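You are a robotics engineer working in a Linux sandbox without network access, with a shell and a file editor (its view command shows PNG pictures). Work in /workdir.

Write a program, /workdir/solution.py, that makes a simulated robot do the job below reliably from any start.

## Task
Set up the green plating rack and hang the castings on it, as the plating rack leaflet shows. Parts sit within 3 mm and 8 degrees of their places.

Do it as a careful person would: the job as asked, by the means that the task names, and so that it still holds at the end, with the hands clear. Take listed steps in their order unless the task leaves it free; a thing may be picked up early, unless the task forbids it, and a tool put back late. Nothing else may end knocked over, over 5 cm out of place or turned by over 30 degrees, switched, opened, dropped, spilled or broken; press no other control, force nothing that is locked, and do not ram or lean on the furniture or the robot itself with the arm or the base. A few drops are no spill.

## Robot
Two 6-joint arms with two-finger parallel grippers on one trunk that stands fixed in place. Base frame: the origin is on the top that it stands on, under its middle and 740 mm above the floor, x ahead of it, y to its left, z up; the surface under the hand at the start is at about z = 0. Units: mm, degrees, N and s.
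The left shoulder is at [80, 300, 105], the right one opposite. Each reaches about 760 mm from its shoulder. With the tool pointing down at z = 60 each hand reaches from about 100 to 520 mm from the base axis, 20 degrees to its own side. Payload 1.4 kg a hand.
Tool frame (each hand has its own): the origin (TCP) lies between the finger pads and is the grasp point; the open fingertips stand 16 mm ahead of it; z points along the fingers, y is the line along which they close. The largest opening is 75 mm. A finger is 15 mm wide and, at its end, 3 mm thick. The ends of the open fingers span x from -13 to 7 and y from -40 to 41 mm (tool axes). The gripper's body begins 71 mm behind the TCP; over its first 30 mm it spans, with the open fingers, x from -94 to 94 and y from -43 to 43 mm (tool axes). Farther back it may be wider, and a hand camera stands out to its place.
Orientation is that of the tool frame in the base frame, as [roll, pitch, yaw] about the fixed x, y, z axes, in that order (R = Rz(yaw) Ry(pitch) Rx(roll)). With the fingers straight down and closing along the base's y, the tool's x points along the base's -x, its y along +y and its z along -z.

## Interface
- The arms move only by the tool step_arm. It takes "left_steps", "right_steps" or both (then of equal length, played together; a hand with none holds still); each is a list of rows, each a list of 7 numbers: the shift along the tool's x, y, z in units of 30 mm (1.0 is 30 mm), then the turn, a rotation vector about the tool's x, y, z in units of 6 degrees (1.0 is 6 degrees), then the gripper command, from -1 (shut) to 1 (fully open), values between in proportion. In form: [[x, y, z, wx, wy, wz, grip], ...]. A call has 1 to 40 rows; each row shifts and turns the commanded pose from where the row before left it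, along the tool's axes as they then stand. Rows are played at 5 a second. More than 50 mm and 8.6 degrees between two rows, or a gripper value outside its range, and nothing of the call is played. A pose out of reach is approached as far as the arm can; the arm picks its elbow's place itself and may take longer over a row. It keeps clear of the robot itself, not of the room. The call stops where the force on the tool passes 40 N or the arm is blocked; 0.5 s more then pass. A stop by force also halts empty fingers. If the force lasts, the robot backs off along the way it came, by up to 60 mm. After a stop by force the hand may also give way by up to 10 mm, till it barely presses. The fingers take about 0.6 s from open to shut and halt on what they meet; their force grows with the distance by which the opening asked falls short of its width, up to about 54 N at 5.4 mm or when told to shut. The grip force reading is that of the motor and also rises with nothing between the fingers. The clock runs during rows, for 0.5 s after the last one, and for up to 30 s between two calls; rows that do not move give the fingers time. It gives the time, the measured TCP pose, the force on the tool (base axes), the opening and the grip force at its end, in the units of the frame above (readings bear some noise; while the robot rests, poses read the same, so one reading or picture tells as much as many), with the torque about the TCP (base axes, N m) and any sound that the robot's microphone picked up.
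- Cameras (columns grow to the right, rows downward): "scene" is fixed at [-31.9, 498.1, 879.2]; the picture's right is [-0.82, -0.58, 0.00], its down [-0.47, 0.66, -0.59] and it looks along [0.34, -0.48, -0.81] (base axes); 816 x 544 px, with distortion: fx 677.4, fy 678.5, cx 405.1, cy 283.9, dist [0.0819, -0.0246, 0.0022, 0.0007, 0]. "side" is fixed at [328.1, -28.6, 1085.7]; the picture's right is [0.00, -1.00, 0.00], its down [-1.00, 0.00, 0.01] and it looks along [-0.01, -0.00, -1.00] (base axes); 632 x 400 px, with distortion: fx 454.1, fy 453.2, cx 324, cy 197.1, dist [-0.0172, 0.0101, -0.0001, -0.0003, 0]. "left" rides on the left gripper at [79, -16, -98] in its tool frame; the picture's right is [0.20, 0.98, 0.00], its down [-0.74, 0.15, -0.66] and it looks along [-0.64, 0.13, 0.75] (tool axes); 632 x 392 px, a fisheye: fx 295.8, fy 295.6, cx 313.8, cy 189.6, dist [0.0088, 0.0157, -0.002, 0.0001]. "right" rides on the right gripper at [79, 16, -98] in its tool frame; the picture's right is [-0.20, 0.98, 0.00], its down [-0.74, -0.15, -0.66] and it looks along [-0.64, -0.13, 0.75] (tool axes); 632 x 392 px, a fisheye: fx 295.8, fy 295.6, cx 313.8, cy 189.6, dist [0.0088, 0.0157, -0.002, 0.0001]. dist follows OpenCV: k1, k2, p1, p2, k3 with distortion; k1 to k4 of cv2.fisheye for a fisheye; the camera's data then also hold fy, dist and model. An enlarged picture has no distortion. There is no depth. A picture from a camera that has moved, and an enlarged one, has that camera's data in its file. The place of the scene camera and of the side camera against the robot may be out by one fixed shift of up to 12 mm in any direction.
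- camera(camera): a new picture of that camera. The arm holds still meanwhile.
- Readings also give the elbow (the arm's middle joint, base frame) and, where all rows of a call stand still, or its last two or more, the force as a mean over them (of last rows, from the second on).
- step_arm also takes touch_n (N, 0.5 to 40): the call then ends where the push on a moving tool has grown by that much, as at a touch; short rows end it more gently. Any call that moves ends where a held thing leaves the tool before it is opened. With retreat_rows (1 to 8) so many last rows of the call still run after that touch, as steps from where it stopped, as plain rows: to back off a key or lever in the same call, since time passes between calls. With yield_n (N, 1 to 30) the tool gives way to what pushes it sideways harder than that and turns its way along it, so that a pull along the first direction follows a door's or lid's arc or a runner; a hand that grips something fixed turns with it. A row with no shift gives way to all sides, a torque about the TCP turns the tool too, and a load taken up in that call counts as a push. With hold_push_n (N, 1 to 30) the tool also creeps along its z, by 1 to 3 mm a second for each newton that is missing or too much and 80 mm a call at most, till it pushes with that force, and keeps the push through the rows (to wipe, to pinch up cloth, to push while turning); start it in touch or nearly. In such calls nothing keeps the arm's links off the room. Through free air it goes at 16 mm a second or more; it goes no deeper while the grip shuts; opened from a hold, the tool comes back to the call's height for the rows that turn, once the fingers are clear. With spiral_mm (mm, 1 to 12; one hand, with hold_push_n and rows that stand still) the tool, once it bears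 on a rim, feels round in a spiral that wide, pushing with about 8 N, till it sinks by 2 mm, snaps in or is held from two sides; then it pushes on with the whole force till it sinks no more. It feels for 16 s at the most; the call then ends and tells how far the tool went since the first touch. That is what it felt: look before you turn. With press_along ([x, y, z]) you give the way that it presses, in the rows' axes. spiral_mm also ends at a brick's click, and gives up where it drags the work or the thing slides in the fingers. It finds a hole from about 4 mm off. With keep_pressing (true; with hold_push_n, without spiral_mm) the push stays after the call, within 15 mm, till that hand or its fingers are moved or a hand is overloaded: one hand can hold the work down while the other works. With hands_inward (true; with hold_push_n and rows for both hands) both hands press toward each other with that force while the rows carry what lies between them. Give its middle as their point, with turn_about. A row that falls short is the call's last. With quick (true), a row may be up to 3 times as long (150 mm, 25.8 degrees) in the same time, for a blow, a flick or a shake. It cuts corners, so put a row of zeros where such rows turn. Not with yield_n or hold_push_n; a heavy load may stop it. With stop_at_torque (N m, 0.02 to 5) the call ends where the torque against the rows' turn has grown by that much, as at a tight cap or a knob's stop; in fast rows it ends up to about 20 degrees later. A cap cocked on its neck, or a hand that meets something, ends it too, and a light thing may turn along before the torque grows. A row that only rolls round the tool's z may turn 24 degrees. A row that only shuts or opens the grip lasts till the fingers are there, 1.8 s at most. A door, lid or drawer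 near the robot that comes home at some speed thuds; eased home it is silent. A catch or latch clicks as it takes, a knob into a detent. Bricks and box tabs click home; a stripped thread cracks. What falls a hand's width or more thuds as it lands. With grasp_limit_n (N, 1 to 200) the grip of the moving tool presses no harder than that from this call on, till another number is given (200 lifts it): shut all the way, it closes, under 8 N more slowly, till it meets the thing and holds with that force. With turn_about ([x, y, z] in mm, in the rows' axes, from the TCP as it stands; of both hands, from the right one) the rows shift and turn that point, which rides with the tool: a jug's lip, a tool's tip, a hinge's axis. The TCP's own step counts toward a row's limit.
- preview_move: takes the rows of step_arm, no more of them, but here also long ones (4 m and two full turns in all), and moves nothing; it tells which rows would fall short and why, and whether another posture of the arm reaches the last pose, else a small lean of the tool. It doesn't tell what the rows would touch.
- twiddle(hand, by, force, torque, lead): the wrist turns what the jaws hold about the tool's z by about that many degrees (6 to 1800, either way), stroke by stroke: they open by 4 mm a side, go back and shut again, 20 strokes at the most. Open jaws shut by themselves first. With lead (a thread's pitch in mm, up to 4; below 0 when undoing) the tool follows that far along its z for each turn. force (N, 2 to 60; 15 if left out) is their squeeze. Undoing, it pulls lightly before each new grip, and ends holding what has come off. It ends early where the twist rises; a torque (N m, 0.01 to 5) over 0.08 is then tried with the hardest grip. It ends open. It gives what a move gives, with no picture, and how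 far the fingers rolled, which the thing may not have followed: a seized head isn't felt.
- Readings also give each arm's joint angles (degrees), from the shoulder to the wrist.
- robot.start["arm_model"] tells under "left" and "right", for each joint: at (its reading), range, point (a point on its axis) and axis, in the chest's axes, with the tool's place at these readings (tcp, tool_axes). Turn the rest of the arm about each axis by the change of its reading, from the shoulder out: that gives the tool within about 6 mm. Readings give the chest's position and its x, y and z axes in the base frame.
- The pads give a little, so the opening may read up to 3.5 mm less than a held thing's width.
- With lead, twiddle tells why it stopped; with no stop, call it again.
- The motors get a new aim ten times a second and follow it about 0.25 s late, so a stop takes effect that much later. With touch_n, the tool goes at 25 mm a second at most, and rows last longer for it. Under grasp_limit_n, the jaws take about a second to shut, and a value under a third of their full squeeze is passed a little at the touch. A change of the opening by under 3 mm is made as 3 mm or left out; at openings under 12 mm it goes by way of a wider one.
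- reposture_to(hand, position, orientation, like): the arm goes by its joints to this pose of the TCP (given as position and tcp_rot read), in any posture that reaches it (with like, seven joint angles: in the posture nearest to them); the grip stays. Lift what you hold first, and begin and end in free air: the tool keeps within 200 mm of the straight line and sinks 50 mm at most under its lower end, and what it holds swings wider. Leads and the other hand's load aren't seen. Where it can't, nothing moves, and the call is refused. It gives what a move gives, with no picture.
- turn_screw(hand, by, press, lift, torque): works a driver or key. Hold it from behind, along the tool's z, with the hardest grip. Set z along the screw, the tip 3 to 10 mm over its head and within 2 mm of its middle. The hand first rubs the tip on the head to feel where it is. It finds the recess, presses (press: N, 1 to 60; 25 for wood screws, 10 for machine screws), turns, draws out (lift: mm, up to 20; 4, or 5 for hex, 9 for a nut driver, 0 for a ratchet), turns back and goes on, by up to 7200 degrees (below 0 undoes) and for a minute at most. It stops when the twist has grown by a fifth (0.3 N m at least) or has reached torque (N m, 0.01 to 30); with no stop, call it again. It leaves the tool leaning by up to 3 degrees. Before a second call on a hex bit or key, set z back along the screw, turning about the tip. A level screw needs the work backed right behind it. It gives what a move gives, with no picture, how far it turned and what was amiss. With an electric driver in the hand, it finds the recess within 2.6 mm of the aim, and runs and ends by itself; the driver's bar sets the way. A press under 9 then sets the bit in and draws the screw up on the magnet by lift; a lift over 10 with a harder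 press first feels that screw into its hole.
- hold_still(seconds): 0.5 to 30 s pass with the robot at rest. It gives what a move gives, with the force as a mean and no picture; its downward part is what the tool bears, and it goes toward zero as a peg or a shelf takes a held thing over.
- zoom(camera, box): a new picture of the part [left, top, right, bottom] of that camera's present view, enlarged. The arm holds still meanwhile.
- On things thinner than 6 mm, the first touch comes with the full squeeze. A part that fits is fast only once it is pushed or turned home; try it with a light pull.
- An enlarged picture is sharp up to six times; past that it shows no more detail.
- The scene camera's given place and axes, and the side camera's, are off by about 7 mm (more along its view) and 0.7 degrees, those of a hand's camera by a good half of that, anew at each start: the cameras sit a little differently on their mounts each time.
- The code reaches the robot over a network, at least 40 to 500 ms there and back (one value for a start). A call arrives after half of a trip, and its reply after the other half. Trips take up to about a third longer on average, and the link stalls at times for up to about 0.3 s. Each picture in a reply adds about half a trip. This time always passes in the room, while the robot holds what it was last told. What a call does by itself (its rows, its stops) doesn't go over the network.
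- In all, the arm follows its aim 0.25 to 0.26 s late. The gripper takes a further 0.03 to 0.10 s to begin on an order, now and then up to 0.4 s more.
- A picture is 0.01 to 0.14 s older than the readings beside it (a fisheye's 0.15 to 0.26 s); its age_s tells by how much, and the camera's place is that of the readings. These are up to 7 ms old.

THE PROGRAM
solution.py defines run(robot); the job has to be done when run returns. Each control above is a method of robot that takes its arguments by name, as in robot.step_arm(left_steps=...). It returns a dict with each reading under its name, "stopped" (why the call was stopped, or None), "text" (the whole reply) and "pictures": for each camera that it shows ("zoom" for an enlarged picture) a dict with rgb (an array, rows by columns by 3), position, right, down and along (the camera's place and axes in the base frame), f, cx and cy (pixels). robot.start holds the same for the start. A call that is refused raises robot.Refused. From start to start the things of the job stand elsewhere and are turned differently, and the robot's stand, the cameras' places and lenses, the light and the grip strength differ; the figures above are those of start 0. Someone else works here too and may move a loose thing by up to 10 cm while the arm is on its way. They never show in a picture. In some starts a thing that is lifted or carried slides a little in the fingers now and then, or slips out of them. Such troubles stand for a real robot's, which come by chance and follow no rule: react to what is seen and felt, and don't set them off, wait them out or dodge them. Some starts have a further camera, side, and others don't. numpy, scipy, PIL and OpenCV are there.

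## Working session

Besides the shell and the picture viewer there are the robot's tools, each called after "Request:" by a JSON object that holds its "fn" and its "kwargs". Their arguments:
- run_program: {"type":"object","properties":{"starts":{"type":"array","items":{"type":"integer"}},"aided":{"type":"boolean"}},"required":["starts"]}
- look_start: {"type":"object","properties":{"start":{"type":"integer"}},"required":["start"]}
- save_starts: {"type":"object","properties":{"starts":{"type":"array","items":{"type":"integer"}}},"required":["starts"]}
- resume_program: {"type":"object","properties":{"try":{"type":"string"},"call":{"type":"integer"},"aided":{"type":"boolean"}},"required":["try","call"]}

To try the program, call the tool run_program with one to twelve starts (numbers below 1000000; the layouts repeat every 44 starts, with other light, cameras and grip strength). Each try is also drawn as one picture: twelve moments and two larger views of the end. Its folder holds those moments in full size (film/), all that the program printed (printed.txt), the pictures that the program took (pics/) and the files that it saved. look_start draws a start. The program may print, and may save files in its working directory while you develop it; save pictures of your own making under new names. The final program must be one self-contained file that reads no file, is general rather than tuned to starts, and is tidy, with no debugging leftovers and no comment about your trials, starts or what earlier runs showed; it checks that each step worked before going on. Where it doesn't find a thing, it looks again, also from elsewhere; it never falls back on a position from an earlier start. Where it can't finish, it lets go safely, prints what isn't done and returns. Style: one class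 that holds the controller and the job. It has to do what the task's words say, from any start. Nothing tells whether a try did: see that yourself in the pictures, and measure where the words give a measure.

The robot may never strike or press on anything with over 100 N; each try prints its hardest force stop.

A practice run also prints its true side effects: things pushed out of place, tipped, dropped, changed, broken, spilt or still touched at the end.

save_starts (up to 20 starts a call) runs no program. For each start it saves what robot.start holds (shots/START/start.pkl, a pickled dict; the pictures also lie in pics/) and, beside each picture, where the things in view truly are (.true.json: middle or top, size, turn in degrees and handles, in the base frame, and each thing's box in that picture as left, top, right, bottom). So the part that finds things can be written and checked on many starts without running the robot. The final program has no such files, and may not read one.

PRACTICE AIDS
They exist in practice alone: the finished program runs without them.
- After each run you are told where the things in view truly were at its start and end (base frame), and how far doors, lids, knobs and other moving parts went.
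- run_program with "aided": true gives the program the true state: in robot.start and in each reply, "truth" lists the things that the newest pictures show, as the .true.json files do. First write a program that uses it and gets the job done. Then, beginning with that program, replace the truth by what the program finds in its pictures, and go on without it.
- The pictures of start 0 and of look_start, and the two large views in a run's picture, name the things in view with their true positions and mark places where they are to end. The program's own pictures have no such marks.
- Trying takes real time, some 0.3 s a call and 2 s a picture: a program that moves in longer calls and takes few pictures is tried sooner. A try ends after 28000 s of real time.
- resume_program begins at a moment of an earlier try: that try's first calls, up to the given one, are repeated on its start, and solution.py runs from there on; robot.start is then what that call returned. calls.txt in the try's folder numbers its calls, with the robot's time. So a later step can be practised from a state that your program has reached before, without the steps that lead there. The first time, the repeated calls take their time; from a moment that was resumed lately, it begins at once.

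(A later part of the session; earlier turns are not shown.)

View /workdir/m.png

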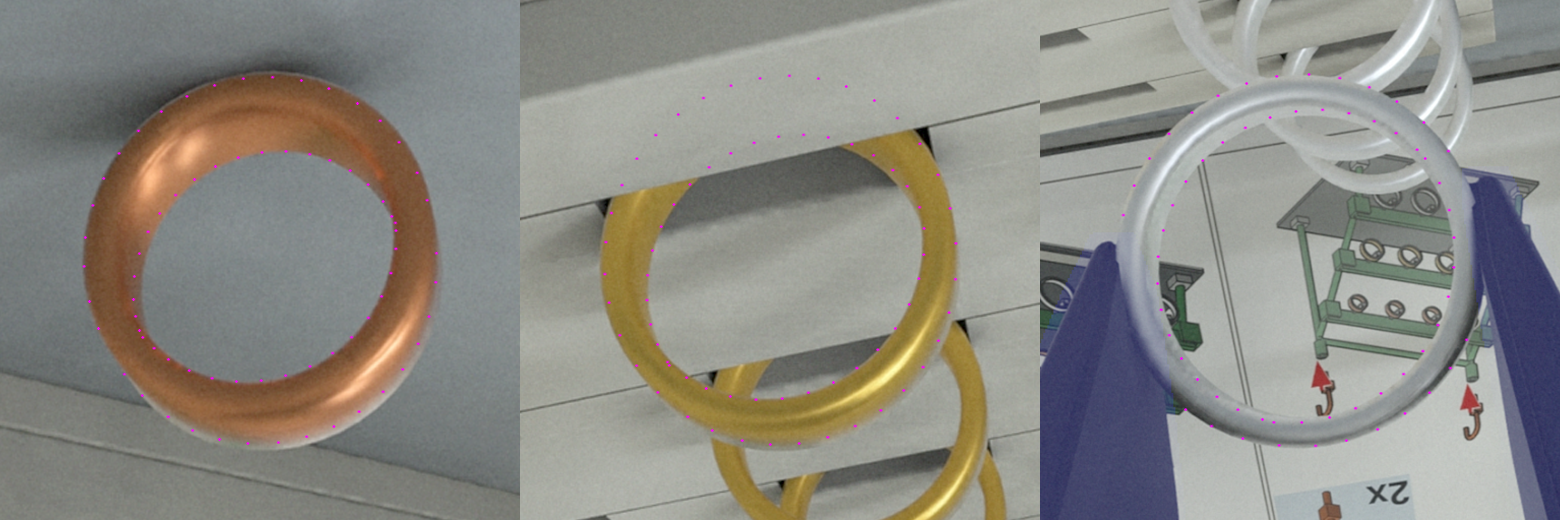

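```bash
cd /workdir
cat > e1.py <<'E'
from ed import *
span("def paint(view","def grown",'''def clipped(hull, level):
    """The part of a hull in which `level`, given at its corners, is positive."""
    keep = level > 0
    if keep.all() or not keep.any():
        return hull[keep]
    shares = level[keep] / (level[keep] - level[~keep, None])
    return np.unique(np.vstack([hull[keep], *(hull[keep] + (hull[~keep, None] - hull[keep]) * shares[..., None])]), axis=0)


def paint(view, hulls, pose=np.eye(4), mask=None, before=None):
    """Marks the pixels that these hulls cover, optionally only with what is nearer than the point `before`."""
    mask = np.zeros(view.rgb.shape[:2], np.uint8) if mask is None else mask
    limit = np.array([0, 0, 1e5]) if before is None else apply(inv(view.pose), before)
    for hull in apply(inv(view.pose) @ pose, hulls):
        hull = clipped(hull, hull[:, 2] - 15)
        hull = clipped(hull, (limit - hull) @ limit)
        if len(hull):
            cv2.fillConvexPoly(mask, cv2.convexHull((8 * pixels(view, hull)).round().astype(np.int32)), 1, cv2.LINE_8, 3)
    return mask


''')
span("    section = [(way * x, radius - depth)","    angles = np.linspace(0, 2 * np.pi, 25)",'''    rim = 0. if colour == 'silver' else .15  # the very rim of a coloured metal shines grey
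    section = [(way * x, 1.006 * (radius - depth)) for way in (-1, 1)
               for x, depth in ((2.6, WALL), (3.45, 1.5), (2.9, .4 + rim), (1.3, rim))]
''')
rep("WALL = 2.2","WALL = 2.25")
rep("[3, 115.5, 9], 2)]","[3, 115.5, 9], 2, .9)]")
span("        view = Bag(name=name, rgb=cv2.resize","    def look_at(self",'''        view = Bag(name=name, rgb=cv2.resize(picture['rgb'], None, fx=scale, fy=scale, interpolation=cv2.INTER_AREA),
                   f=picture['f'] * scale, centre=(np.array([picture['cx'], picture['cy']]) + .5) * scale - .5,
                   pose=self.camera_pose(name), cache={})
        view.hidden = self.robot_mask(view, [(arm, arm.q, self.tool_pose(arm)) for arm in self.arms])
        return view

    def robot_mask(self, view, postures):
        """What the robot covers in a view, for these arms with their joint readings and tool poses."""
        balls = np.vstack([MAST] + [self.body_balls(arm, q, tool, 0, 0) for arm, q, tool in postures if arm.name != view.name])
        balls = balls[(balls[:, 3] > 15) & (apply(inv(view.pose), balls[:, :3])[:, 2] > balls[:, 3])]
        mask = paint(view, balls[:, None, :3] + balls[:, None, 3:] * 1.15 * unit([*CORNERS, *np.eye(3), *-np.eye(3)]))
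        for arm, _, tool in postures:
            margin = (1.3 if arm.name == view.name else 3) * view.f / norm((tool - view.pose)[:3, 3])
            mask |= grown(paint(view, hand_shape(arm.opening).hulls, tool), 1 + margin)
        return mask

''')
rep("def hand_shape(opening):","@functools.lru_cache\ndef hand_shape(opening):")
rep("def body_balls(self, arm, q, tool, opening):","def body_balls(self, arm, q, tool, opening, first_link=10):")
rep("link_balls(chain(arm.side, q))[10:]","link_balls(chain(arm.side, q))[first_link:]")
span("    def masked(self","    def carry_along",'''    def masked(self, view, *shown, margin=2):
        """What the robot and the known things, other than the tray and those `shown`, cover in a view."""
        mask = np.zeros_like(view.hidden)
        for thing in self.things:
            if thing.kind != 'tray' and all(thing is not x for x in shown):
                paint(view, SHAPES[thing.kind].hulls, thing.pose, mask)
        return grown(mask, margin) | view.hidden

    def masked_for(self, view, part):
        """What hides a part in a view, or would be taken for it."""
        mask, colour = np.zeros_like(view.hidden), SHAPES[part.kind].colour
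        for thing in self.things:
            if thing is not part:
                shape = SHAPES[thing.kind]
                alike = colour == shape.colour or {colour, shape.colour} == {'copper', 'gold'}
                paint(view, shape.hulls, thing.pose, mask, None if alike else part.pose[:3, 3])
        return grown(mask, 2) | view.hidden

''')
span("    def sight_rack(self, arm):","        shape = self.gauge_shape()\n        bars",'''    def sight_rack(self, arm, near=None):
        """Measures the rack with a hand's camera, which corrects both the rack's pose and the arm's errors."""
        arm.trim = np.eye(4)
        self.carry_along()
        points, lens = apply(self.rack.pose, SHAPES['frame'].balls[:, :3]), self.lenses[arm.name]
        if near is None:
            at, inside = self.raw_pixels(arm.name, points)
            column = np.clip(at[inside, 0].mean() - lens['cx'], -70, 70) if inside.any() else 0
            view = self.take_view(arm.name, np.array([lens['cx'] + column, lens['cy']]), np.full(2, np.inf))
        else:
            view = self.look_at(arm.name, np.vstack([points[norm(points - near, axis=1) < 135], near + 25 * CORNERS]), 8)
''')
rep("found.score > .55 and found.count > 80 and","found.score > .55 and found.count > 40 and")
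rep("""                arm.trim = inv(self.tool_pose(arm)) @ view.pose @ inv(arm.mount)
""","""                arm.trim = inv(self.tool_pose(arm)) @ view.pose @ inv(arm.mount)
                self.carry_along()
""")
rep("""        hidden = self.masked(view, thing)
        sigmas""","""        hidden = self.masked_for(view, thing)
        sigmas""")
span("    def sight_held(self, arm):","    def pick(self",'''    def sight_held(self, arm, view=None):
        """Measures how the part lies between the fingers; gives the fit, if there is one."""
        shape, tool = SHAPES[arm.held.kind], self.tool_pose(arm)
        if not self.holds_well(arm):
            raise Setback(f'the {arm.name} hand has lost the {arm.held.kind}')
        points = apply(arm.hold, shape.balls[:, :3])
        view = view or self.look_at(arm.name, apply(tool, points[points[:, 0] > -45]), 10)
        self.carry_along()
        hidden = self.masked_for(view, arm.held)
        askew = 3 if arm.held.kind in RADIUS else .5
        fits = []
        for tip in (0, 14, -14, 30, -30):
            guess = frame(z=12, ry=tip) @ frame(z=-12) @ arm.hold
            cov = spread([2, .5, 2, askew, 4, askew], inv(guess) @ frame(z=12))
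            fits.append(fit(view, shape, tool @ guess, cov, hidden))
            if fits[-1].score > GOOD_SCORE[shape.colour] + .15:
                break
        found = max(fits, key=lambda found: found.score + .1 * (found is fits[0]))
        if found.score < GOOD_SCORE[shape.colour]:
            return None
        arm.hold = inv(tool) @ found.pose
        self.carry_along()
        return found

    def watch(self, arm, thing, tool):
        """Stands the idle arm where its camera will see from the side a part that `arm` brings to the rack."""
        idle, goal, shape = self.other(arm), self.solve(arm, tool), SHAPES[thing.kind]
        if arm.held:
            thing.pose = tool @ arm.hold
        middle = thing.pose[:3, 3]
        busy_ray = unit(middle - (tool @ arm.mount)[:3, 3])
        others = np.vstack([self.robot_balls([arm]), self.body_balls(arm, goal, tool, 50) + [0, 0, 0, 60]])

        def promise(q):
            camera = self.tool_pose(idle, q) @ idle.mount
            seen = apply(inv(camera), middle)
            framed = seen[2] > 0 and (abs(seen[:2] / seen[2] - [0, -.2]) < [.6, .25]).all()
            return framed * norm(np.cross(busy_ray, unit(middle - camera[:3, 3])))

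        def merit(q):
            posed = self.tool_pose(idle, q)
            balls = self.body_balls(idle, q, posed, idle.opening)
            if balls[:, 2].min() < 95 or self.gap(balls, others, [thing], 30., True) < 30:
                return -1.
            view = Bag(name=idle.name, rgb=np.zeros((200, 200)), f=500., centre=np.zeros(2), pose=posed @ idle.mount)
            view.centre = 100 - project(view, middle)
            view.hidden = self.robot_mask(view, [(idle, q, posed), (arm, goal, tool)])
            shown, whole = (len(outline(view, shape, thing.pose, hidden)[0])
                            for hidden in (self.masked_for(view, thing), 0 * view.hidden))
            return promise(q) * shown / max(1, whole)

        best, best_merit = idle.q, merit(idle.q) if promise(idle.q) else 0.
        if best_merit < .25:
            around = np.random.default_rng(0).uniform([-25, -3, -25, -30, -30, -100], [25, 45, 25, 3, 30, 100], (700, 6))
            postures = [q for q in PARKED + [self.idle_swing(idle), 0, 0, 0, 0, 0] + around if promise(q) > .5]
            merits = ((q, value) for q in postures if (value := merit(q)) >= 0)
            best = max([(best, best_merit + .05), *itertools.islice(merits, 20)], key=lambda pair: pair[1])[0]
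        self.carry_along()
        if best is not idle.q:
            self.travel(idle, best)

    def sight_at_rack(self, arm, thing):
        """Measures a part against the rack: across its line of sight with this hand, and along it with the other."""
        shape = SHAPES[thing.kind]
        self.carry_along()
        try:
            side_view = self.sight_rack(self.other(arm), thing.pose[:3, 3])
            side_pose = inv(self.rack.pose) @ side_view.pose
        except Setback:
            side_view = None
        view = self.sight_rack(arm)
        if arm.held:
            found = self.sight_held(arm, view)
        else:
            found = fit(view, shape, thing.pose, spread([1.5] * 3 + SEAT_PLAY[thing.kind]), self.masked_for(view, thing))
        if not found or found.score < GOOD_SCORE[shape.colour]:
            return False
        if thing.kind == 'bar':
            found = self.refit(view, SHAPES['prongs'], thing, found, view)
        if side_view:
            side_view.pose = self.rack.pose @ side_pose
            found = self.refit(side_view, shape, thing, found, view)
        thing.on_rack = inv(self.rack.pose) @ found.pose
        if arm.held:
            arm.hold = inv(self.tool_pose(arm)) @ found.pose
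        self.carry_along()
        return True

    def refit(self, view, shape, thing, found, first_view):
        """Improves a fit, chiefly along the line of sight of the view that it came from."""
        sight = inv(found.pose) @ first_view.pose
        sight[:3, 3] = np.clip(sight[:3, 3], -shape.half, shape.half) * (thing.kind == 'bar') * [0, .5, 0]
        ray = unit(sight[:3, 3] - (inv(found.pose) @ first_view.pose)[:3, 3])
        cov = found.cov + spread([.35] * 3 + [.4 * play for play in SEAT_PLAY[thing.kind]], frame(*sight[:3, 3]))
        cov[:3, :3] += 3 ** 2 * np.outer(ray, ray)
        better = fit(view, shape, found.pose, cov, self.masked_for(view, thing), (7, 5, 4, 3, 3))
        return better if better.score > GOOD_SCORE[shape.colour] else found

''')
rep("""        sight = inv(found.pose) @ first_view.pose
        sight[:3, 3] = np.clip(sight[:3, 3], -shape.half, shape.half) * (thing.kind == 'bar') * [0, .5, 0]
        ray = unit(sight[:3, 3] - (inv(found.pose) @ first_view.pose)[:3, 3])
        cov = found.cov + spread([.35] * 3 + [.4 * play for play in SEAT_PLAY[thing.kind]], frame(*sight[:3, 3]))
""","""        camera = apply(inv(found.pose), first_view.pose[:3, 3])
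        spot = np.array([0, 60 * np.sign(camera[1]) * (thing.kind == 'bar'), 0])
        ray = unit(spot - camera)
        cov = found.cov + spread([.35] * 3 + [.4 * play for play in SEAT_PLAY[thing.kind]], frame(*spot))
""")
rep("PARKED = np","SEAT_PLAY = {'bar': [2., 1., .5], 'hook': [3., 3., 6.], **dict.fromkeys(RADIUS, [1., 4., 6.])}  # likely turns\nPARKED = np")
rep("""            self.sight_rack(arm)
            self.sight_held(arm)
        if tolerance:""","""            self.sight_at_rack(arm, arm.held)
        if tolerance:""")
rep("""            place, grip = inv(self.rack.pose) @ reach.tool @ arm.hold, arm.hold
            self.travel(arm, self.solve(arm, self.way_in(seat.kind, reach.tool, True)[0]))
            self.sight_rack(arm)
            self.sight_held(arm)
""","""            place = inv(self.rack.pose) @ reach.tool @ arm.hold
            self.watch(arm, thing, self.way_in(seat.kind, reach.tool, True)[-2])
            self.travel(arm, self.solve(arm, self.way_in(seat.kind, reach.tool, True)[0]))
            self.sight_held(arm, self.sight_rack(arm))
""")
span("        self.sight_rack(arm)\n        if not self.sight_part(arm, seat.thing","            self.forget(seat.thing)","        if not self.sight_at_rack(arm, seat.thing):\n")
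rep("""        arm.way_out = []
        self.sight_held(arm)
""","""        arm.way_out = []
        if arm.held.kind not in RADIUS or not self.holds_well(arm):
            self.sight_held(arm)
""")
rep("""        self.park(self.arms[arm.side > 0])
        reach = self.best_reach(arm, thing.kind, thing.pose, grasp, on_rack, thing)
        if not reach:
            raise Setback(f'no room to take the {thing.kind}')
""","""        reach = self.best_reach(arm, thing.kind, thing.pose, grasp, on_rack, thing)
        if not reach:
            raise Setback(f'no room to take the {thing.kind}')
        self.make_way(arm, reach.tool)
""")
span("    def park(self, arm, swing=None):",None,'''    def idle_swing(self, arm):
        toward = self.rack.pose[:2, 3] - np.multiply(JOINTS[0][0][:2], [1, arm.side])
        return np.degrees(np.arctan2(toward[1], toward[0])) + 42 * arm.side

    def park(self, arm, swing=None, others=None):
        """Folds an arm up, facing as near to `swing` as there is room; by default away from the rack."""
        others = self.robot_balls([self.other(arm)]) if others is None else others
        swing = self.idle_swing(arm) if swing is None else swing
        postures = [PARKED + [swing + turn, 0, -raised, 0, 0, 0] for turn in sorted(range(-60, 61, 15), key=abs)
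                    for raised in (0, 25)]
        goal = max(postures, key=lambda q: self.gap_at(arm, q, others, True))
        if abs(goal - arm.q).max() > 4:
            self.travel(arm, goal)

    def make_way(self, arm, tool):
        """Parks the other arm unless it is idle and well clear of where this one is going."""
        idle = self.other(arm)
        others = np.vstack([self.robot_balls([arm]), self.body_balls(arm, self.solve(arm, tool), tool, 50) + [0, 0, 0, 60]])
        if self.busy is not arm or self.gap_at(idle, idle.q, others, False) < 15:
            self.park(idle, others=others)
        self.busy = arm

''')
rep("        self.tries = []\n","        self.tries = []\n        self.busy = None\n")
span("    def robot_balls(self, arms):","    def clutter_gap",'''    def other(self, arm):
        return self.arms[arm.side > 0]

    def robot_balls(self, arms):
        """Balls that cover the mast and, with the room that the robot keeps around them, these arms as they stand."""
        balls = np.vstack([np.zeros((0, 4))] + [self.body_balls(arm, arm.q, self.tool_pose(arm), 50, 0) for arm in arms])
        return np.vstack([MAST, balls[(balls[:, 3] > 15) | (balls[:, 3] < 1)] + [0, 0, 0, 32]])

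''')
import re
for f in('src/p3.py','src/p4.py'):
    s=open(f).read().replace("[other for other in self.arms if other is not arm]","[self.other(arm)]");open(f,'w').write(s)
rep("and self.gap(balls, others, enough=45) >= 45","and self.gap(balls, others - [0, 0, 0, 20], enough=45) >= 45")
rep("""            aims.append(np.clip(q + self.lag(arm, q, way), LOWEST, HIGHEST))
""","""            aim, least = q + self.lag(arm, q, way), aims[-1] + np.clip(q - before, -.4, .4) * .7
            aims.append(np.clip(np.where(way * (least - aim) > 0, least, aim), LOWEST, HIGHEST))
""")
rep("tilted(-4, 22, 3), [.7, 1.5, 2, .7, 2, .35]","tilted(-5.5, 22, 3), [.8, 2, 2.5, .8, 2, .4]")
rep("tilted(-3.5, 9, 3), [.6, 2.5, 2, .7, 2, .35]","tilted(-5, 9, 3), [.8, 3, 2.5, .8, 2, .4]")
# debugging aids
rep("            r=getattr(s.r,n)(**k);","            t0=time.time();r=getattr(s.r,n)(**k);D.tm[n]=D.tm.get(n,0)+np.array([1,time.time()-t0]);")
rep("D=Bag(n=0,","D=Bag(tm={},rack=None,n=0,")
rep("D.truth=r['truth']","D.truth=r['truth'];D.rack=next((t for t in D.truth if 'frame' in t['name']),D.rack)")
rep("np.round(s.seat_miss(seat),1))","np.round(s.seat_miss(seat),1),'yaw %.0f'%((heading(seat.thing.on_rack)+90)%180-90),truly(seat))")
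rep("class Dbg(","""def truly(seat):
    if not D.rack or seat.kind=='hook': return ''
    S=frame(*D.rack['centre'][:2],rz=D.rack['yaw']+90)@seat.pose@frame(-11*(seat.kind=='bar'))
    c=[np.r_[apply(inv(S),t['centre']),(t['yaw']-D.rack['yaw']+90)%180-90,t.get('tilt',0)] for t in D.truth if t['name'].endswith(seat.kind)]
    return 'TRUE '+str(min(c,key=lambda e:norm(e[:3])).round(1)) if c else ''
class Dbg(""")
rep("    finally: j.dump()","    finally: L('TIME',D.tm);j.dump()")
rep("'inspect','turn_hook')","'inspect','turn_hook','take_out')")
E
python3 e1.py && ./mk.sh && cat > sm.sh <<'E'
#!/bin/bash
./lg.sh $1 | grep -E "MISS|!!|set_down|survey|text|TIME|take_out|Error|via \(" | cut -c1-${2:-130} | sed 's/ F \[.*//; s/MISS //; s/ hoop//; s/array//g; s/grasp.*via/via/' | awk '{printf "%s ; ",$0}'
E
chmod +x sm.sh; cat > a3.py <<'E'
from v import *
D=load(17);j=job(D);j.busy=None
for a in j.arms: a.q=PARKED+[j.idle_swing(a),0,0,0,0,0];a.opening=25.;a.grip=25;a.trim=np.eye(4)
j.things=[j.rack]
for s in j.seats: s.thing=None
def tv(arm,q,grip=None): arm.q=q;print('   moves',q.round(),end='')
j.travel=tv
import re
src=open('/tmp/all.py').read();w=src[src.index('    def watch('):src.index('    def sight_at_rack')].replace("        self.carry_along()\n","        print('  merit %.2f %.2f'%(merit(best),promise(best)),end='')\n");exec('class X:\n'+w)
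for s in j.seats:
    arm=j.arms[s.kind!='bar' and not(s.kind=='hook' and s.pose[1,3]>0)];t0=time.time()
    g,r=min(((g,r) for g in GRASPS[s.kind] if (r:=j.best_seating(arm,s,g))),key=lambda x:x[0].cost+x[1].cost);t1=time.time()
    j.note(s.kind,np.eye(4));th=arm.held=j.things[-1];arm.hold=inv(g.pose);arm.opening=g.width;print(s.kind,round(r.cost,1),end='');arm.q=PARKED+[j.idle_swing(arm),0,0,0,0,0]
    X.watch(j,arm,th,j.way_in(s.kind,r.tool,True)[-2]);print('  t %.1f %.1f'%(t1-t0,time.time()-t1))
    arm.held=None;th.seat=s;s.thing=th;th.on_rack=s.pose;j.carry_along()
E
python3 a3.py
```

```text
1800 solution.py
bar 0.5  merit -1.00 0.00  t 0.0 0.1
bar 1.0  merit -1.00 0.00  t 0.0 0.1
bar 0.8  merit -1.00 0.00  t 0.0 0.1
ring 2.6  merit 0.17 0.67   moves [  6. -20. 104.  60.  28.  29.]  t 0.1 0.2
ring 0.6  merit 0.13 0.71  t 0.1 0.2
ring 0.6  merit 0.16 0.77  t 0.1 0.2
ring 2.2  merit 0.13 0.78   moves [ -9. -14. 106.  62.  26.  29.]  t 0.2 0.2
medium hoop 1.9  merit -1.00 0.76  t 0.2 0.2
medium hoop 0.7  merit 0.16 0.75   moves [  3. -27. 105.  66.  21.  36.]  t 0.2 0.2
medium hoop 0.7  merit 0.18 0.79  t 0.2 0.2
medium hoop 1.8  merit 0.21 0.87   moves [ -9. -14. 106.  62.  26.  29.]  t 0.2 0.2
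large hoop 2.7  merit -1.00 0.00  t 0.2 0.2
large hoop 0.8  merit 0.17 0.84   moves [  8. -15. 109.  80.  16.  54.]  t 0.2 0.2
large hoop 0.7  merit 0.15 0.82   moves [  0.  -8. 114.  73.  24.  18.]  t 0.2 0.2
large hoop 2.5  merit 0.17 0.93   moves [-11.  -6. 105.  66.  26.  27.]  t 0.2 0.2
hook 3.4  merit 0.26 0.63   moves [ 26. -27.  88.  51.  10. -56.]  t 0.3 0.2
hook 5.1  merit 0.44 0.78   moves [-17. -22.  87.  70.  16.  -2.]  t 0.2 0.2
```

```bash
cd /workdir && sed -i "s/print('  merit %.2f %.2f'%(merit(best),promise(best)),end='')/print('  merit %.2f %.2f'%(merit(best),promise(best)),len(postures),[sum(f(q,self.body_balls(idle,q,self.tool_pose(idle,q),25)) for q in postures) for f in (lambda q,b:int(b[:,2].min()>95),lambda q,b:int(self.clutter_gap(b,True)>30),lambda q,b:int(self.gap(b,MAST,[thing],30.)>=30),lambda q,b:int(merit(q)>=0))],end='')/" a3.py && python3 a3.py; python3 v.py r17 s500 map
```

```text
bar 0.5  merit -1.00 0.00 19 [19, 0, 17, 0]  t 0.0 0.2
bar 1.0  merit -1.00 0.00 25 [25, 0, 23, 0]  t 0.0 0.2
bar 0.8  merit -1.00 0.00 19 [19, 0, 19, 0]  t 0.0 0.2
ring 2.6  merit 0.17 0.67 18 [18, 15, 16, 3]   moves [  6. -20. 104.  60.  28.  29.]  t 0.2 0.2
ring 0.6  merit 0.13 0.71 14 [14, 12, 13, 3]  t 0.1 0.2
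ring 0.6  merit 0.16 0.77 10 [10, 8, 10, 6]  t 0.2 0.2
ring 2.2  merit 0.13 0.78 6 [6, 4, 6, 4]   moves [ -9. -14. 106.  62.  26.  29.]  t 0.2 0.2
medium hoop 1.9  merit -1.00 0.76 35 [32, 33, 30, 0]  t 0.2 0.2
medium hoop 0.7  merit 0.16 0.75 20 [19, 18, 17, 2]   moves [  3. -27. 105.  66.  21.  36.]  t 0.2 0.2
medium hoop 0.7  merit 0.18 0.79 13 [12, 12, 12, 4]  t 0.2 0.3
medium hoop 1.8  merit 0.21 0.87 8 [7, 7, 7, 6]   moves [ -9. -14. 106.  62.  26.  29.]  t 0.2 0.3
large hoop 2.7  merit -1.00 0.00 42 [30, 38, 30, 0]  t 0.2 0.3
large hoop 0.8  merit 0.17 0.84 23 [18, 20, 19, 3]   moves [  8. -15. 109.  80.  16.  54.]  t 0.2 0.3
large hoop 0.7  merit 0.15 0.82 14 [12, 12, 13, 8]   moves [  0.  -8. 114.  73.  24.  18.]  t 0.2 0.4
large hoop 2.5  merit 0.17 0.93 9 [8, 7, 9, 7]   moves [-11.  -6. 105.  66.  26.  27.]  t 0.2 0.3
hook 3.4  merit 0.26 0.63 8 [8, 1, 8, 1]   moves [ 26. -27.  88.  51.  10. -56.]  t 0.3 0.2
hook 5.1  merit 0.44 0.78 2 [2, 2, 2, 2]   moves [-17. -22.  87.  70.  16.  -2.]  t 0.2 0.2
```

View /workdir/m.png

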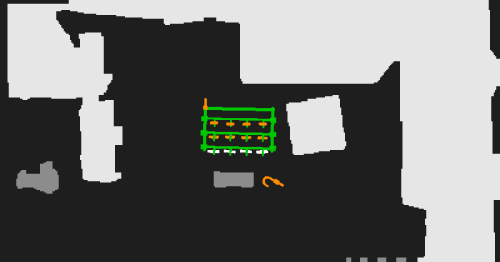

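```bash
cd /workdir && cat > e1.py <<'E'
from ed import *
rep("""            margin = (1.3 if arm.name == view.name else 3) * view.f / norm((tool - view.pose)[:3, 3])
            mask |= grown(paint(view, hand_shape(arm.opening).hulls, tool), 1 + margin)
""","""            mask |= grown(paint(view, hand_shape(arm.opening).hulls, tool), 1.5 + view.f / norm((tool - view.pose)[:3, 3]))
""")
rep("""            side_view.pose = self.rack.pose @ side_pose
""","""            side_view.pose = self.rack.pose @ side_pose
            side_view.hidden = self.robot_mask(side_view)
""")
rep("self.robot_mask(view, [(arm, arm.q, self.tool_pose(arm)) for arm in self.arms])","self.robot_mask(view)")
rep('''    def robot_mask(self, view, postures):
        """What the robot covers in a view, for these arms with their joint readings and tool poses."""
''','''    def robot_mask(self, view, postures=None):
        """What the robot covers in a view, as it stands or with these arms, joint readings and tool poses."""
        postures = postures or [(arm, arm.q, self.tool_pose(arm)) for arm in self.arms]
''')
rep("""        others = np.vstack([self.robot_balls([arm]), self.body_balls(arm, goal, tool, 50) + [0, 0, 0, 60]])
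""","""        others = self.room_for(arm, tool)
""")
rep("""        idle = self.other(arm)
        others = np.vstack([self.robot_balls([arm]), self.body_balls(arm, self.solve(arm, tool), tool, 50) + [0, 0, 0, 60]])
""","""        idle, others = self.other(arm), self.room_for(arm, tool)
""")
rep("    def make_way(self",'''    def room_for(self, arm, tool):
        """The balls that the other arm has to keep clear of when this one goes to that pose."""
        return np.vstack([self.robot_balls([arm]), self.body_balls(arm, self.solve(arm, tool), tool, 50) + [0, 0, 0, 50]])

    def make_way(self''')
rep("self.gap(balls, others, [thing], 30., True) < 30","self.gap(balls, others, [thing], 20., True) < 20")
rep("if best_merit < .25:","if best_merit < .18:")
span("            around = np.random.default_rng(0)","            merits = (",'''            around = np.random.default_rng(0).uniform([-35, -3, -25, -35, -35, -100], [35, 45, 25, 3, 35, 100], (3000, 6))
            postures = (q for q in PARKED + [self.idle_swing(idle) + 12 * idle.side, 0, 0, 0, 0, 0] + around
                        if promise(q) > .5)
''')
span("    def find_tray(self, wide):","        for kind, slot in TRAY_SLOTS:",'''    def tray_guesses(self, wide):
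        """Where the tray may be, going by its gold hoops or else by where it was last."""
        gold = [blob.middle for blob in self.warm_blobs(wide) if blob.gold]
        gold = np.array([at for at in gold if sum(norm(at - other) < 135 for other in gold) > 2])
        if len(gold) < 3:
            return [slide(wide, SHAPES['tray'], tray.pose @ frame(rz=turn), spread([50, 50, .1, .1, .1, .1]),
                          self.masked(wide))[1] for tray in self.loose('tray') for turn in range(-30, 31, 6)]
        along = np.linalg.svd(gold - gold.mean(0))[2][0]
        middle = ground(wide, project(wide, gold.mean(0)), 22) * [1, 1, 0]
        return [frame(*middle, rz=np.degrees(np.arctan2(along[1], along[0])) + flip) @ frame(shift, 4)
                for flip in (0, 180) for shift in (0, -20, 20)]

    def find_tray(self, wide):
        """Finds the tray and the hoops that stand in its slots."""
        guesses = self.tray_guesses(wide)
        if not guesses:
            return
        view = self.look_at(wide.name, np.vstack([apply(guess, SHAPES['tray'].hulls[0]) for guess in guesses]), 12)
        found = best_fit(view, SHAPES['tray'], guesses, [3, 3, .7, .2, .2, 3], self.masked(view))
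        if found.score < .35:
            return
        ways = [found.pose, found.pose @ frame(rz=180)]
        if not self.loose('tray'):
            self.note('tray', max(ways, key=lambda way: sum(support(view, SHAPES[kind], way @ slot, view.hidden)
                                                            for kind, slot in TRAY_SLOTS)))
        tray = self.loose('tray')[0]
        tray.pose = max(ways, key=lambda way: way[:, 0] @ tray.pose[:, 0])
''')
rep("if thing.seat or thing is self.rack]","if thing.seat or thing.kind not in PARTS]")
E
python3 e1.py && ./mk.sh && sed -i "s/,len(postures),.*,end='')\\\\n\")/,end='')\\\\n\")/; s/^j.things=.*/j.things=[j.rack];j.clutter_tall[80:135,120:180]=False/" a3.py && python3 a3.py
```

```text
1814 solution.py
bar 0.5  merit 0.57 0.91   moves [ 23. -26.  89.  74.  -5. -70.]  t 0.0 0.6
bar 1.0  merit 0.54 0.88  t 0.0 0.0
bar 0.8  merit 0.32 0.71  t 0.0 0.0
ring 2.6  merit 0.23 0.84   moves [ 18. -28.  87.  66.  33.  87.]  t 0.1 0.6
ring 0.6  merit 0.20 0.68   moves [ -4. -27. 123.  46.  24.  30.]  t 0.1 0.7
ring 0.6  merit 0.22 0.74  t 0.1 0.0
ring 2.2  merit 0.18 0.78  t 0.2 0.0
medium hoop 1.9  merit 0.22 0.68   moves [ 11.  -8. 114.  71.  28.  18.]  t 0.2 0.7
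medium hoop 0.7  merit 0.31 0.91   moves [  0.  -2. 104.  59.  24.  49.]  t 0.2 0.7
medium hoop 0.7  merit 0.30 0.92  t 0.2 0.0
medium hoop 1.8  merit 0.30 0.88   moves [ -5.  -6. 105.  64.  30.  27.]  t 0.2 0.6
large hoop 2.7  merit 0.54 1.00   moves [ -0.  -3.  91.  73.  32. -89.]  t 0.2 0.7
large hoop 0.8  merit 0.22 0.78   moves [ -3. -26. 127.  60.  26.  38.]  t 0.2 0.8
large hoop 0.7  merit 0.25 0.82  t 0.2 0.0
large hoop 2.5  merit 0.27 0.87  t 0.2 0.0
hook 3.4  merit 0.58 0.88   moves [ 26.   5.  87.  46. -32.  64.]  t 0.3 0.7
hook 1.1  merit 0.59 0.85   moves [-16. -18.  88.  75.  31. -54.]  t 0.2 0.7
```

Request:
{"fn": "run_program", "kwargs": {"starts": [0,2], "aided": true}}

```text
start 0: the program ran to its end; ended at 151 s after 73 calls; force stops 0; side effects: rack bar is still touched; picture: runs/018_start0/film.png
truly, at the start (base frame, mm): plating rack frame middle [393.0, 29.0, 108.0], turned -92.0 degrees; pronged bar middle [368.0, 214.0, 9.0], turned -4.0 degrees; pronged bar middle [418.0, 280.0, 9.0], turned 1.0 degrees; pronged bar middle [398.0, 354.0, 9.0], turned -5.0 degrees; cast ring middle [273.0, -87.0, 12.0], turned 178.0 degrees; cast ring middle [163.0, 4.0, 12.0], turned -35.0 degrees; cast ring middle [355.0, -337.0, 12.0], turned 143.0 degrees; cast ring middle [269.0, 26.0, 12.0], turned 91.0 degrees; cast medium hoop middle [329.0, -228.0, 20.0], turned -83.0 degrees; cast medium hoop middle [368.0, -223.0, 20.0], turned -83.0 degrees; cast medium hoop middle [408.0, -218.0, 20.0], turned -83.0 degrees; cast medium hoop middle [448.0, -213.0, 20.0], turned -83.0 degrees; cast large hoop middle [322.0, -172.0, 23.0], turned -83.0 degrees; cast large hoop middle [361.0, -167.0, 23.0], turned -83.0 degrees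; cast large hoop middle [401.0, -162.0, 23.0], turned -83.0 degrees; cast large hoop middle [441.0, -157.0, 23.0], turned -83.0 degrees
truly, at the end (base frame, mm): plating rack frame middle [409.0, 55.0, 108.0], turned -92.0 degrees; pronged bar middle [336.0, 55.0, 99.0], turned -92.0 degrees; pronged bar middle [418.0, 280.0, 9.0], turned 1.0 degrees; pronged bar middle [398.0, 354.0, 9.0], turned -5.0 degrees; cast ring middle [273.0, -87.0, 12.0], turned 178.0 degrees; cast ring middle [163.0, 4.0, 12.0], turned -35.0 degrees; cast ring middle [355.0, -337.0, 12.0], turned 143.0 degrees; cast ring middle [269.0, 26.0, 12.0], turned 91.0 degrees; cast medium hoop middle [329.0, -228.0, 20.0], turned -83.0 degrees; cast medium hoop middle [368.0, -223.0, 20.0], turned -83.0 degrees; cast medium hoop middle [408.0, -218.0, 20.0], turned -83.0 degrees; cast medium hoop middle [448.0, -213.0, 20.0], turned -83.0 degrees; cast large hoop middle [322.0, -172.0, 23.0], turned -83.0 degrees; cast large hoop middle [361.0, -167.0, 23.0], turned -83.0 degrees; cast large hoop middle [401.0, -162.0, 23.0], turned -83.0 degrees; cast large hoop middle [441.0, -157.0, 23.0], turned -83.0 degrees
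 File "solution.py", line 1612, in seat_part
    if put(arm, place):
       ~~~^^^^^^^^^^^^
  File "solution.py", line 1572, in lay_bar
    self.bring(arm, tilted(-5.5, 22, 3), [.8, 2, 2.5, .8, 2, .4], look=True)
    ~~~~~~~~~~^^^^^^^^^^^^^^^^^^^^^^^^^^^^^^^^^^^^^^^^^^^^^^^^^^^^^^^^^^^^^^
  File "solution.py", line 1556, in bring
    self.sight_at_rack(arm, arm.held)
    ~~~~~~~~~~~~~~~~~~^^^^^^^^^^^^^^^
  File "solution.py", line 1458, in sight_at_rack
    side_view = self.sight_rack(self.other(arm), thing.pose[:3, 3])
TypeError: Dbg.sight_rack() takes 2 positional arguments but 3 were given

start 2: the program ran to its end; ended at 160 s after 71 calls; force stops 0; side effects: rack bar is still touched; picture: runs/018_start2/film.png
truly, at the start (base frame, mm): plating rack frame middle [364.0, 27.0, 108.0], turned -90.0 degrees; pronged bar middle [302.0, 200.0, 9.0], turned -2.0 degrees; pronged bar middle [324.0, 263.0, 9.0], turned -1.0 degrees; pronged bar middle [392.0, 356.0, 9.0], turned -14.0 degrees; cast ring middle [244.0, -49.0, 12.0], turned -162.0 degrees; cast ring middle [182.0, -226.0, 12.0], turned 60.0 degrees; cast ring middle [369.0, -308.0, 12.0], turned 91.0 degrees; cast ring middle [399.0, -319.0, 12.0], turned -92.0 degrees; cast medium hoop middle [275.0, -197.0, 20.0], turned -92.0 degrees; cast medium hoop middle [315.0, -198.0, 20.0], turned -92.0 degrees; cast medium hoop middle [355.0, -199.0, 20.0], turned -92.0 degrees; cast medium hoop middle [395.0, -200.0, 20.0], turned -92.0 degrees; cast large hoop middle [277.0, -141.0, 23.0], turned -92.0 degrees; cast large hoop middle [317.0, -142.0, 23.0], turned -92.0 degrees; cast large hoop middle [356.0, -143.0, 23.0], turned -92.0 degrees; cast large hoop middle [396.0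, -144.0, 23.0], turned -92.0 degrees
truly, at the end (base frame, mm): plating rack frame middle [364.0, 27.0, 108.0], turned -90.0 degrees; pronged bar middle [290.0, 23.0, 100.0], turned -90.0 degrees; pronged bar middle [324.0, 263.0, 9.0], turned -1.0 degrees; pronged bar middle [392.0, 356.0, 9.0], turned -14.0 degrees; cast ring middle [244.0, -49.0, 12.0], turned -162.0 degrees; cast ring middle [182.0, -226.0, 12.0], turned 60.0 degrees; cast ring middle [369.0, -308.0, 12.0], turned 91.0 degrees; cast ring middle [399.0, -319.0, 12.0], turned -92.0 degrees; cast medium hoop middle [275.0, -197.0, 20.0], turned -92.0 degrees; cast medium hoop middle [315.0, -198.0, 20.0], turned -92.0 degrees; cast medium hoop middle [355.0, -199.0, 20.0], turned -92.0 degrees; cast medium hoop middle [395.0, -200.0, 20.0], turned -92.0 degrees; cast large hoop middle [277.0, -141.0, 23.0], turned -92.0 degrees; cast large hoop middle [317.0, -142.0, 23.0], turned -92.0 degrees; cast large hoop middle [356.0, -143.0, 23.0], turned -92.0 degrees; cast large hoop middle [396.0, -144.0, 23.0], turned -92.0 degrees
 File "solution.py", line 1612, in seat_part
    if put(arm, place):
       ~~~^^^^^^^^^^^^
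  File "solution.py", line 1572, in lay_bar
    self.bring(arm, tilted(-5.5, 22, 3), [.8, 2, 2.5, .8, 2, .4], look=True)
    ~~~~~~~~~~^^^^^^^^^^^^^^^^^^^^^^^^^^^^^^^^^^^^^^^^^^^^^^^^^^^^^^^^^^^^^^
  File "solution.py", line 1556, in bring
    self.sight_at_rack(arm, arm.held)
    ~~~~~~~~~~~~~~~~~~^^^^^^^^^^^^^^^
  File "solution.py", line 1458, in sight_at_rack
    side_view = self.sight_rack(self.other(arm), thing.pose[:3, 3])
TypeError: Dbg.sight_rack() takes 2 positional arguments but 3 were given
```

```bash
cd /workdir; ./sm.sh 18 200; echo; echo; ./sm.sh 19
```

```text
[36] survey ; TypeError: Dbg.rack() takes 2 positional arguments but 3 were given ; [73] TIME {'reposture_to': ([2 , 1.11]), 'zoom': ([36 , 29.18]), 'step_arm': ([35 , 85.71])} ; [40] survey ; TypeError: Dbg.rack() takes 2 positional arguments but 3 were given ; [71] TIME {'reposture_to': ([2 , 1.27]), 'zoom': ([41 , 35.82]), 'step_arm': ([28 , 82.99])} ; 
sed: can't read /workdir/runs/019_*/log.txt: No such file or directory
```

```bash
cd /workdir && python3 - <<'E'
from ed import *
rep("def sight_rack(s,arm):\n        v=super().sight_rack(arm);","def sight_rack(s,arm,*a):\n        v=super().sight_rack(arm,*a);")
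rep("            if r.get('truth'): D.truth","""            for t in r.get('truth') or []:
                if 'frame' in t['name'] and D.rack and t!=D.rack: L('!! RACK MOVED',t['centre'],t['yaw'],t['tilt'])
            if r.get('truth'): D.truth""")
rep("[-600:]","[-250:]")
s=open('v.py').read().replace("def rundir(r): return glob.glob(f'/workdir/runs/{int(r):03d}_*')[0]","def rundir(r):\n    a=str(r).split('.');return glob.glob(f'/workdir/runs/{int(a[0]):03d}_'+('start'+a[1] if a[1:] else '*'))[0]").replace("a[0]=='r' and a[1:].isdigit()","a[0]=='r' and a[1].isdigit()");open('v.py','w').write(s)
s=open('lg.sh').read().replace("$(printf %03d $1)_*/","$(printf %03d ${1%.*})_start$([[ $1 == *.* ]] && echo ${1#*.} || echo '*')/");open('lg.sh','w').write(s)
E
cat > w.sh <<'E'
#!/bin/bash
# w.sh RUN from to [width]
./lg.sh $1 | awk -F'[][]' -v a=$2 -v b=$3 '$2>=a && $2<=b' | grep -v "\] rack \[" | cut -c1-${4:-130}
E
chmod +x w.sh; ./mk.sh; ./w.sh 18.0 54 73
```

```text
1816 solution.py
[54] travel left
[56] fit#42 part bar .96 n191 [363.8 233.4 5.6 87.1]
[58] fit#43 part bar .53 n142 [364.1 235.2 6.5 87.1]
[65] settle 6 [.9 -.8 -2.5 .4 .3 -.1] -> [.6 -1 -2.4 .2 .4 .2] F [-5.7, 1.6, 8.7]
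[66] grip 0 5.5
[68] fit#44 held bar .96 n54 [1 2.72 1.6 1.07 .32 .46]
[68] seat_part left bar
[68] travel right
[69] travel left
[72] fit#45 rack green .95 n244 [-1.43 -.31 -1.03 -.28 .26 .06]
[72] fit#46 held bar 1.00 n42 [-.26 1.01 -.95 1.19 .32 .13]
[73] Traceback (most recent call last):
[73] TIME {'reposture_to': array([2 , 1.11]), 'zoom': array([36 , 29.18]), 'step_arm': array([35 , 85.71])}
```

```bash
cd /workdir && ./lg.sh 18.0 | grep -E "rack|travel|calibrate_arm" | head -32 | cut -c1-90 | sed 's/trim.*//' | awk '{printf "%s ; ",$0}'; python3 - <<'E'
from ed import *
rep("""        sigmas = [doubt, doubt, min(doubt, 2.5), 1.5, 1.5, doubt * (.5 if thing.kind == 'bar' else 2)]
""","""        sigmas = [doubt, doubt, .8, .4, .4, doubt / 2] if thing.kind == 'bar' else [doubt, doubt, min(doubt, 2), 1.5, 1.5, 2 * doubt]
""")
rep("""            return False
        thing.pose = found.pose
""","""            return False
        if thing.kind == 'bar':
            found = self.refit(view, SHAPES['prongs'], thing, found, view)
        thing.pose = found.pose
""")
rep("grasp(frame(0, end * along, 0, rz","grasp(frame(0, end * along, 1.5, rz")
rep("""            if abs(miss).max() < 1:
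                return
""","""            misses.append(norm(miss))
            if abs(miss).max() < 1 or misses[-1] > .9 * misses[-3]:
                return
""")
rep("rider, tolerance = inv(target) @ about, np.array(tolerance, float)","rider, tolerance, misses = inv(target) @ about, np.array(tolerance, float), [np.inf] * 2")
E
./mk.sh
```

```text
[6] find_rack ; [6] travel left ; [9] fit#2 find_rack frame v3scene .97 n627 [396.7 36.7 6.5 -1.9] ; [9] calibrate_arm left ; [9] travel left ; [12] fit#4 rack green .94 n448 [10.18 -1.85 6.15 -.06 -1.19 2.03] ; [12] rack [397.49 32.49 -.54]  ; [12] travel left ; [14] fit#5 rack green .93 n521 [-6.74 -14.88 3.17 -2.15 -1.24 -.05] ; [14] rack [387.48 33.14 -1.31]  ; [14] travel left ; [16] fit#6 rack green .18 n482 [.21 -2.42 1.83 -.55 -.1 -.16] ; [16] fit#7 rack green .98 n434 [14.54 25.1 1.08 -.81 -.18 .19] ; [16] rack [405.09 55.6 -1.35]  ; [16] travel left ; [18] fit#8 rack green .99 n467 [7.75 2.15 2.4 -.32 -.72 .05] ; [18] rack [405.9 60.52 -1.]  ; [18] travel left ; [20] fit#9 rack green .98 n410 [.9 .72 .03 .14 .08 -.05] ; [20] rack [408.89 63.18 -.47]  ; [20] travel left ; [21] calibrate_arm right ; [21] travel right ; [24] fit#11 rack green .87 n552 [-2.35 -6.19 -.88 -.16 .25 -.98] ; [24] rack [406.89 60.82 -.89]  ; [24] travel right ; [26] fit#12 rack green .92 n623 [3.14 .65 1.66 .24 -.09 -.69] ; [26] rack [406.5 61.07 -.99]  ; [26] travel right ; [28] fit#13 rack green .95 n424 [1.5 -.19 1.07 .09 .07 -.13] ; [28] rack [406.38 60.92 -1.03]  ; [28] travel right ; 1819 solution.py
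```

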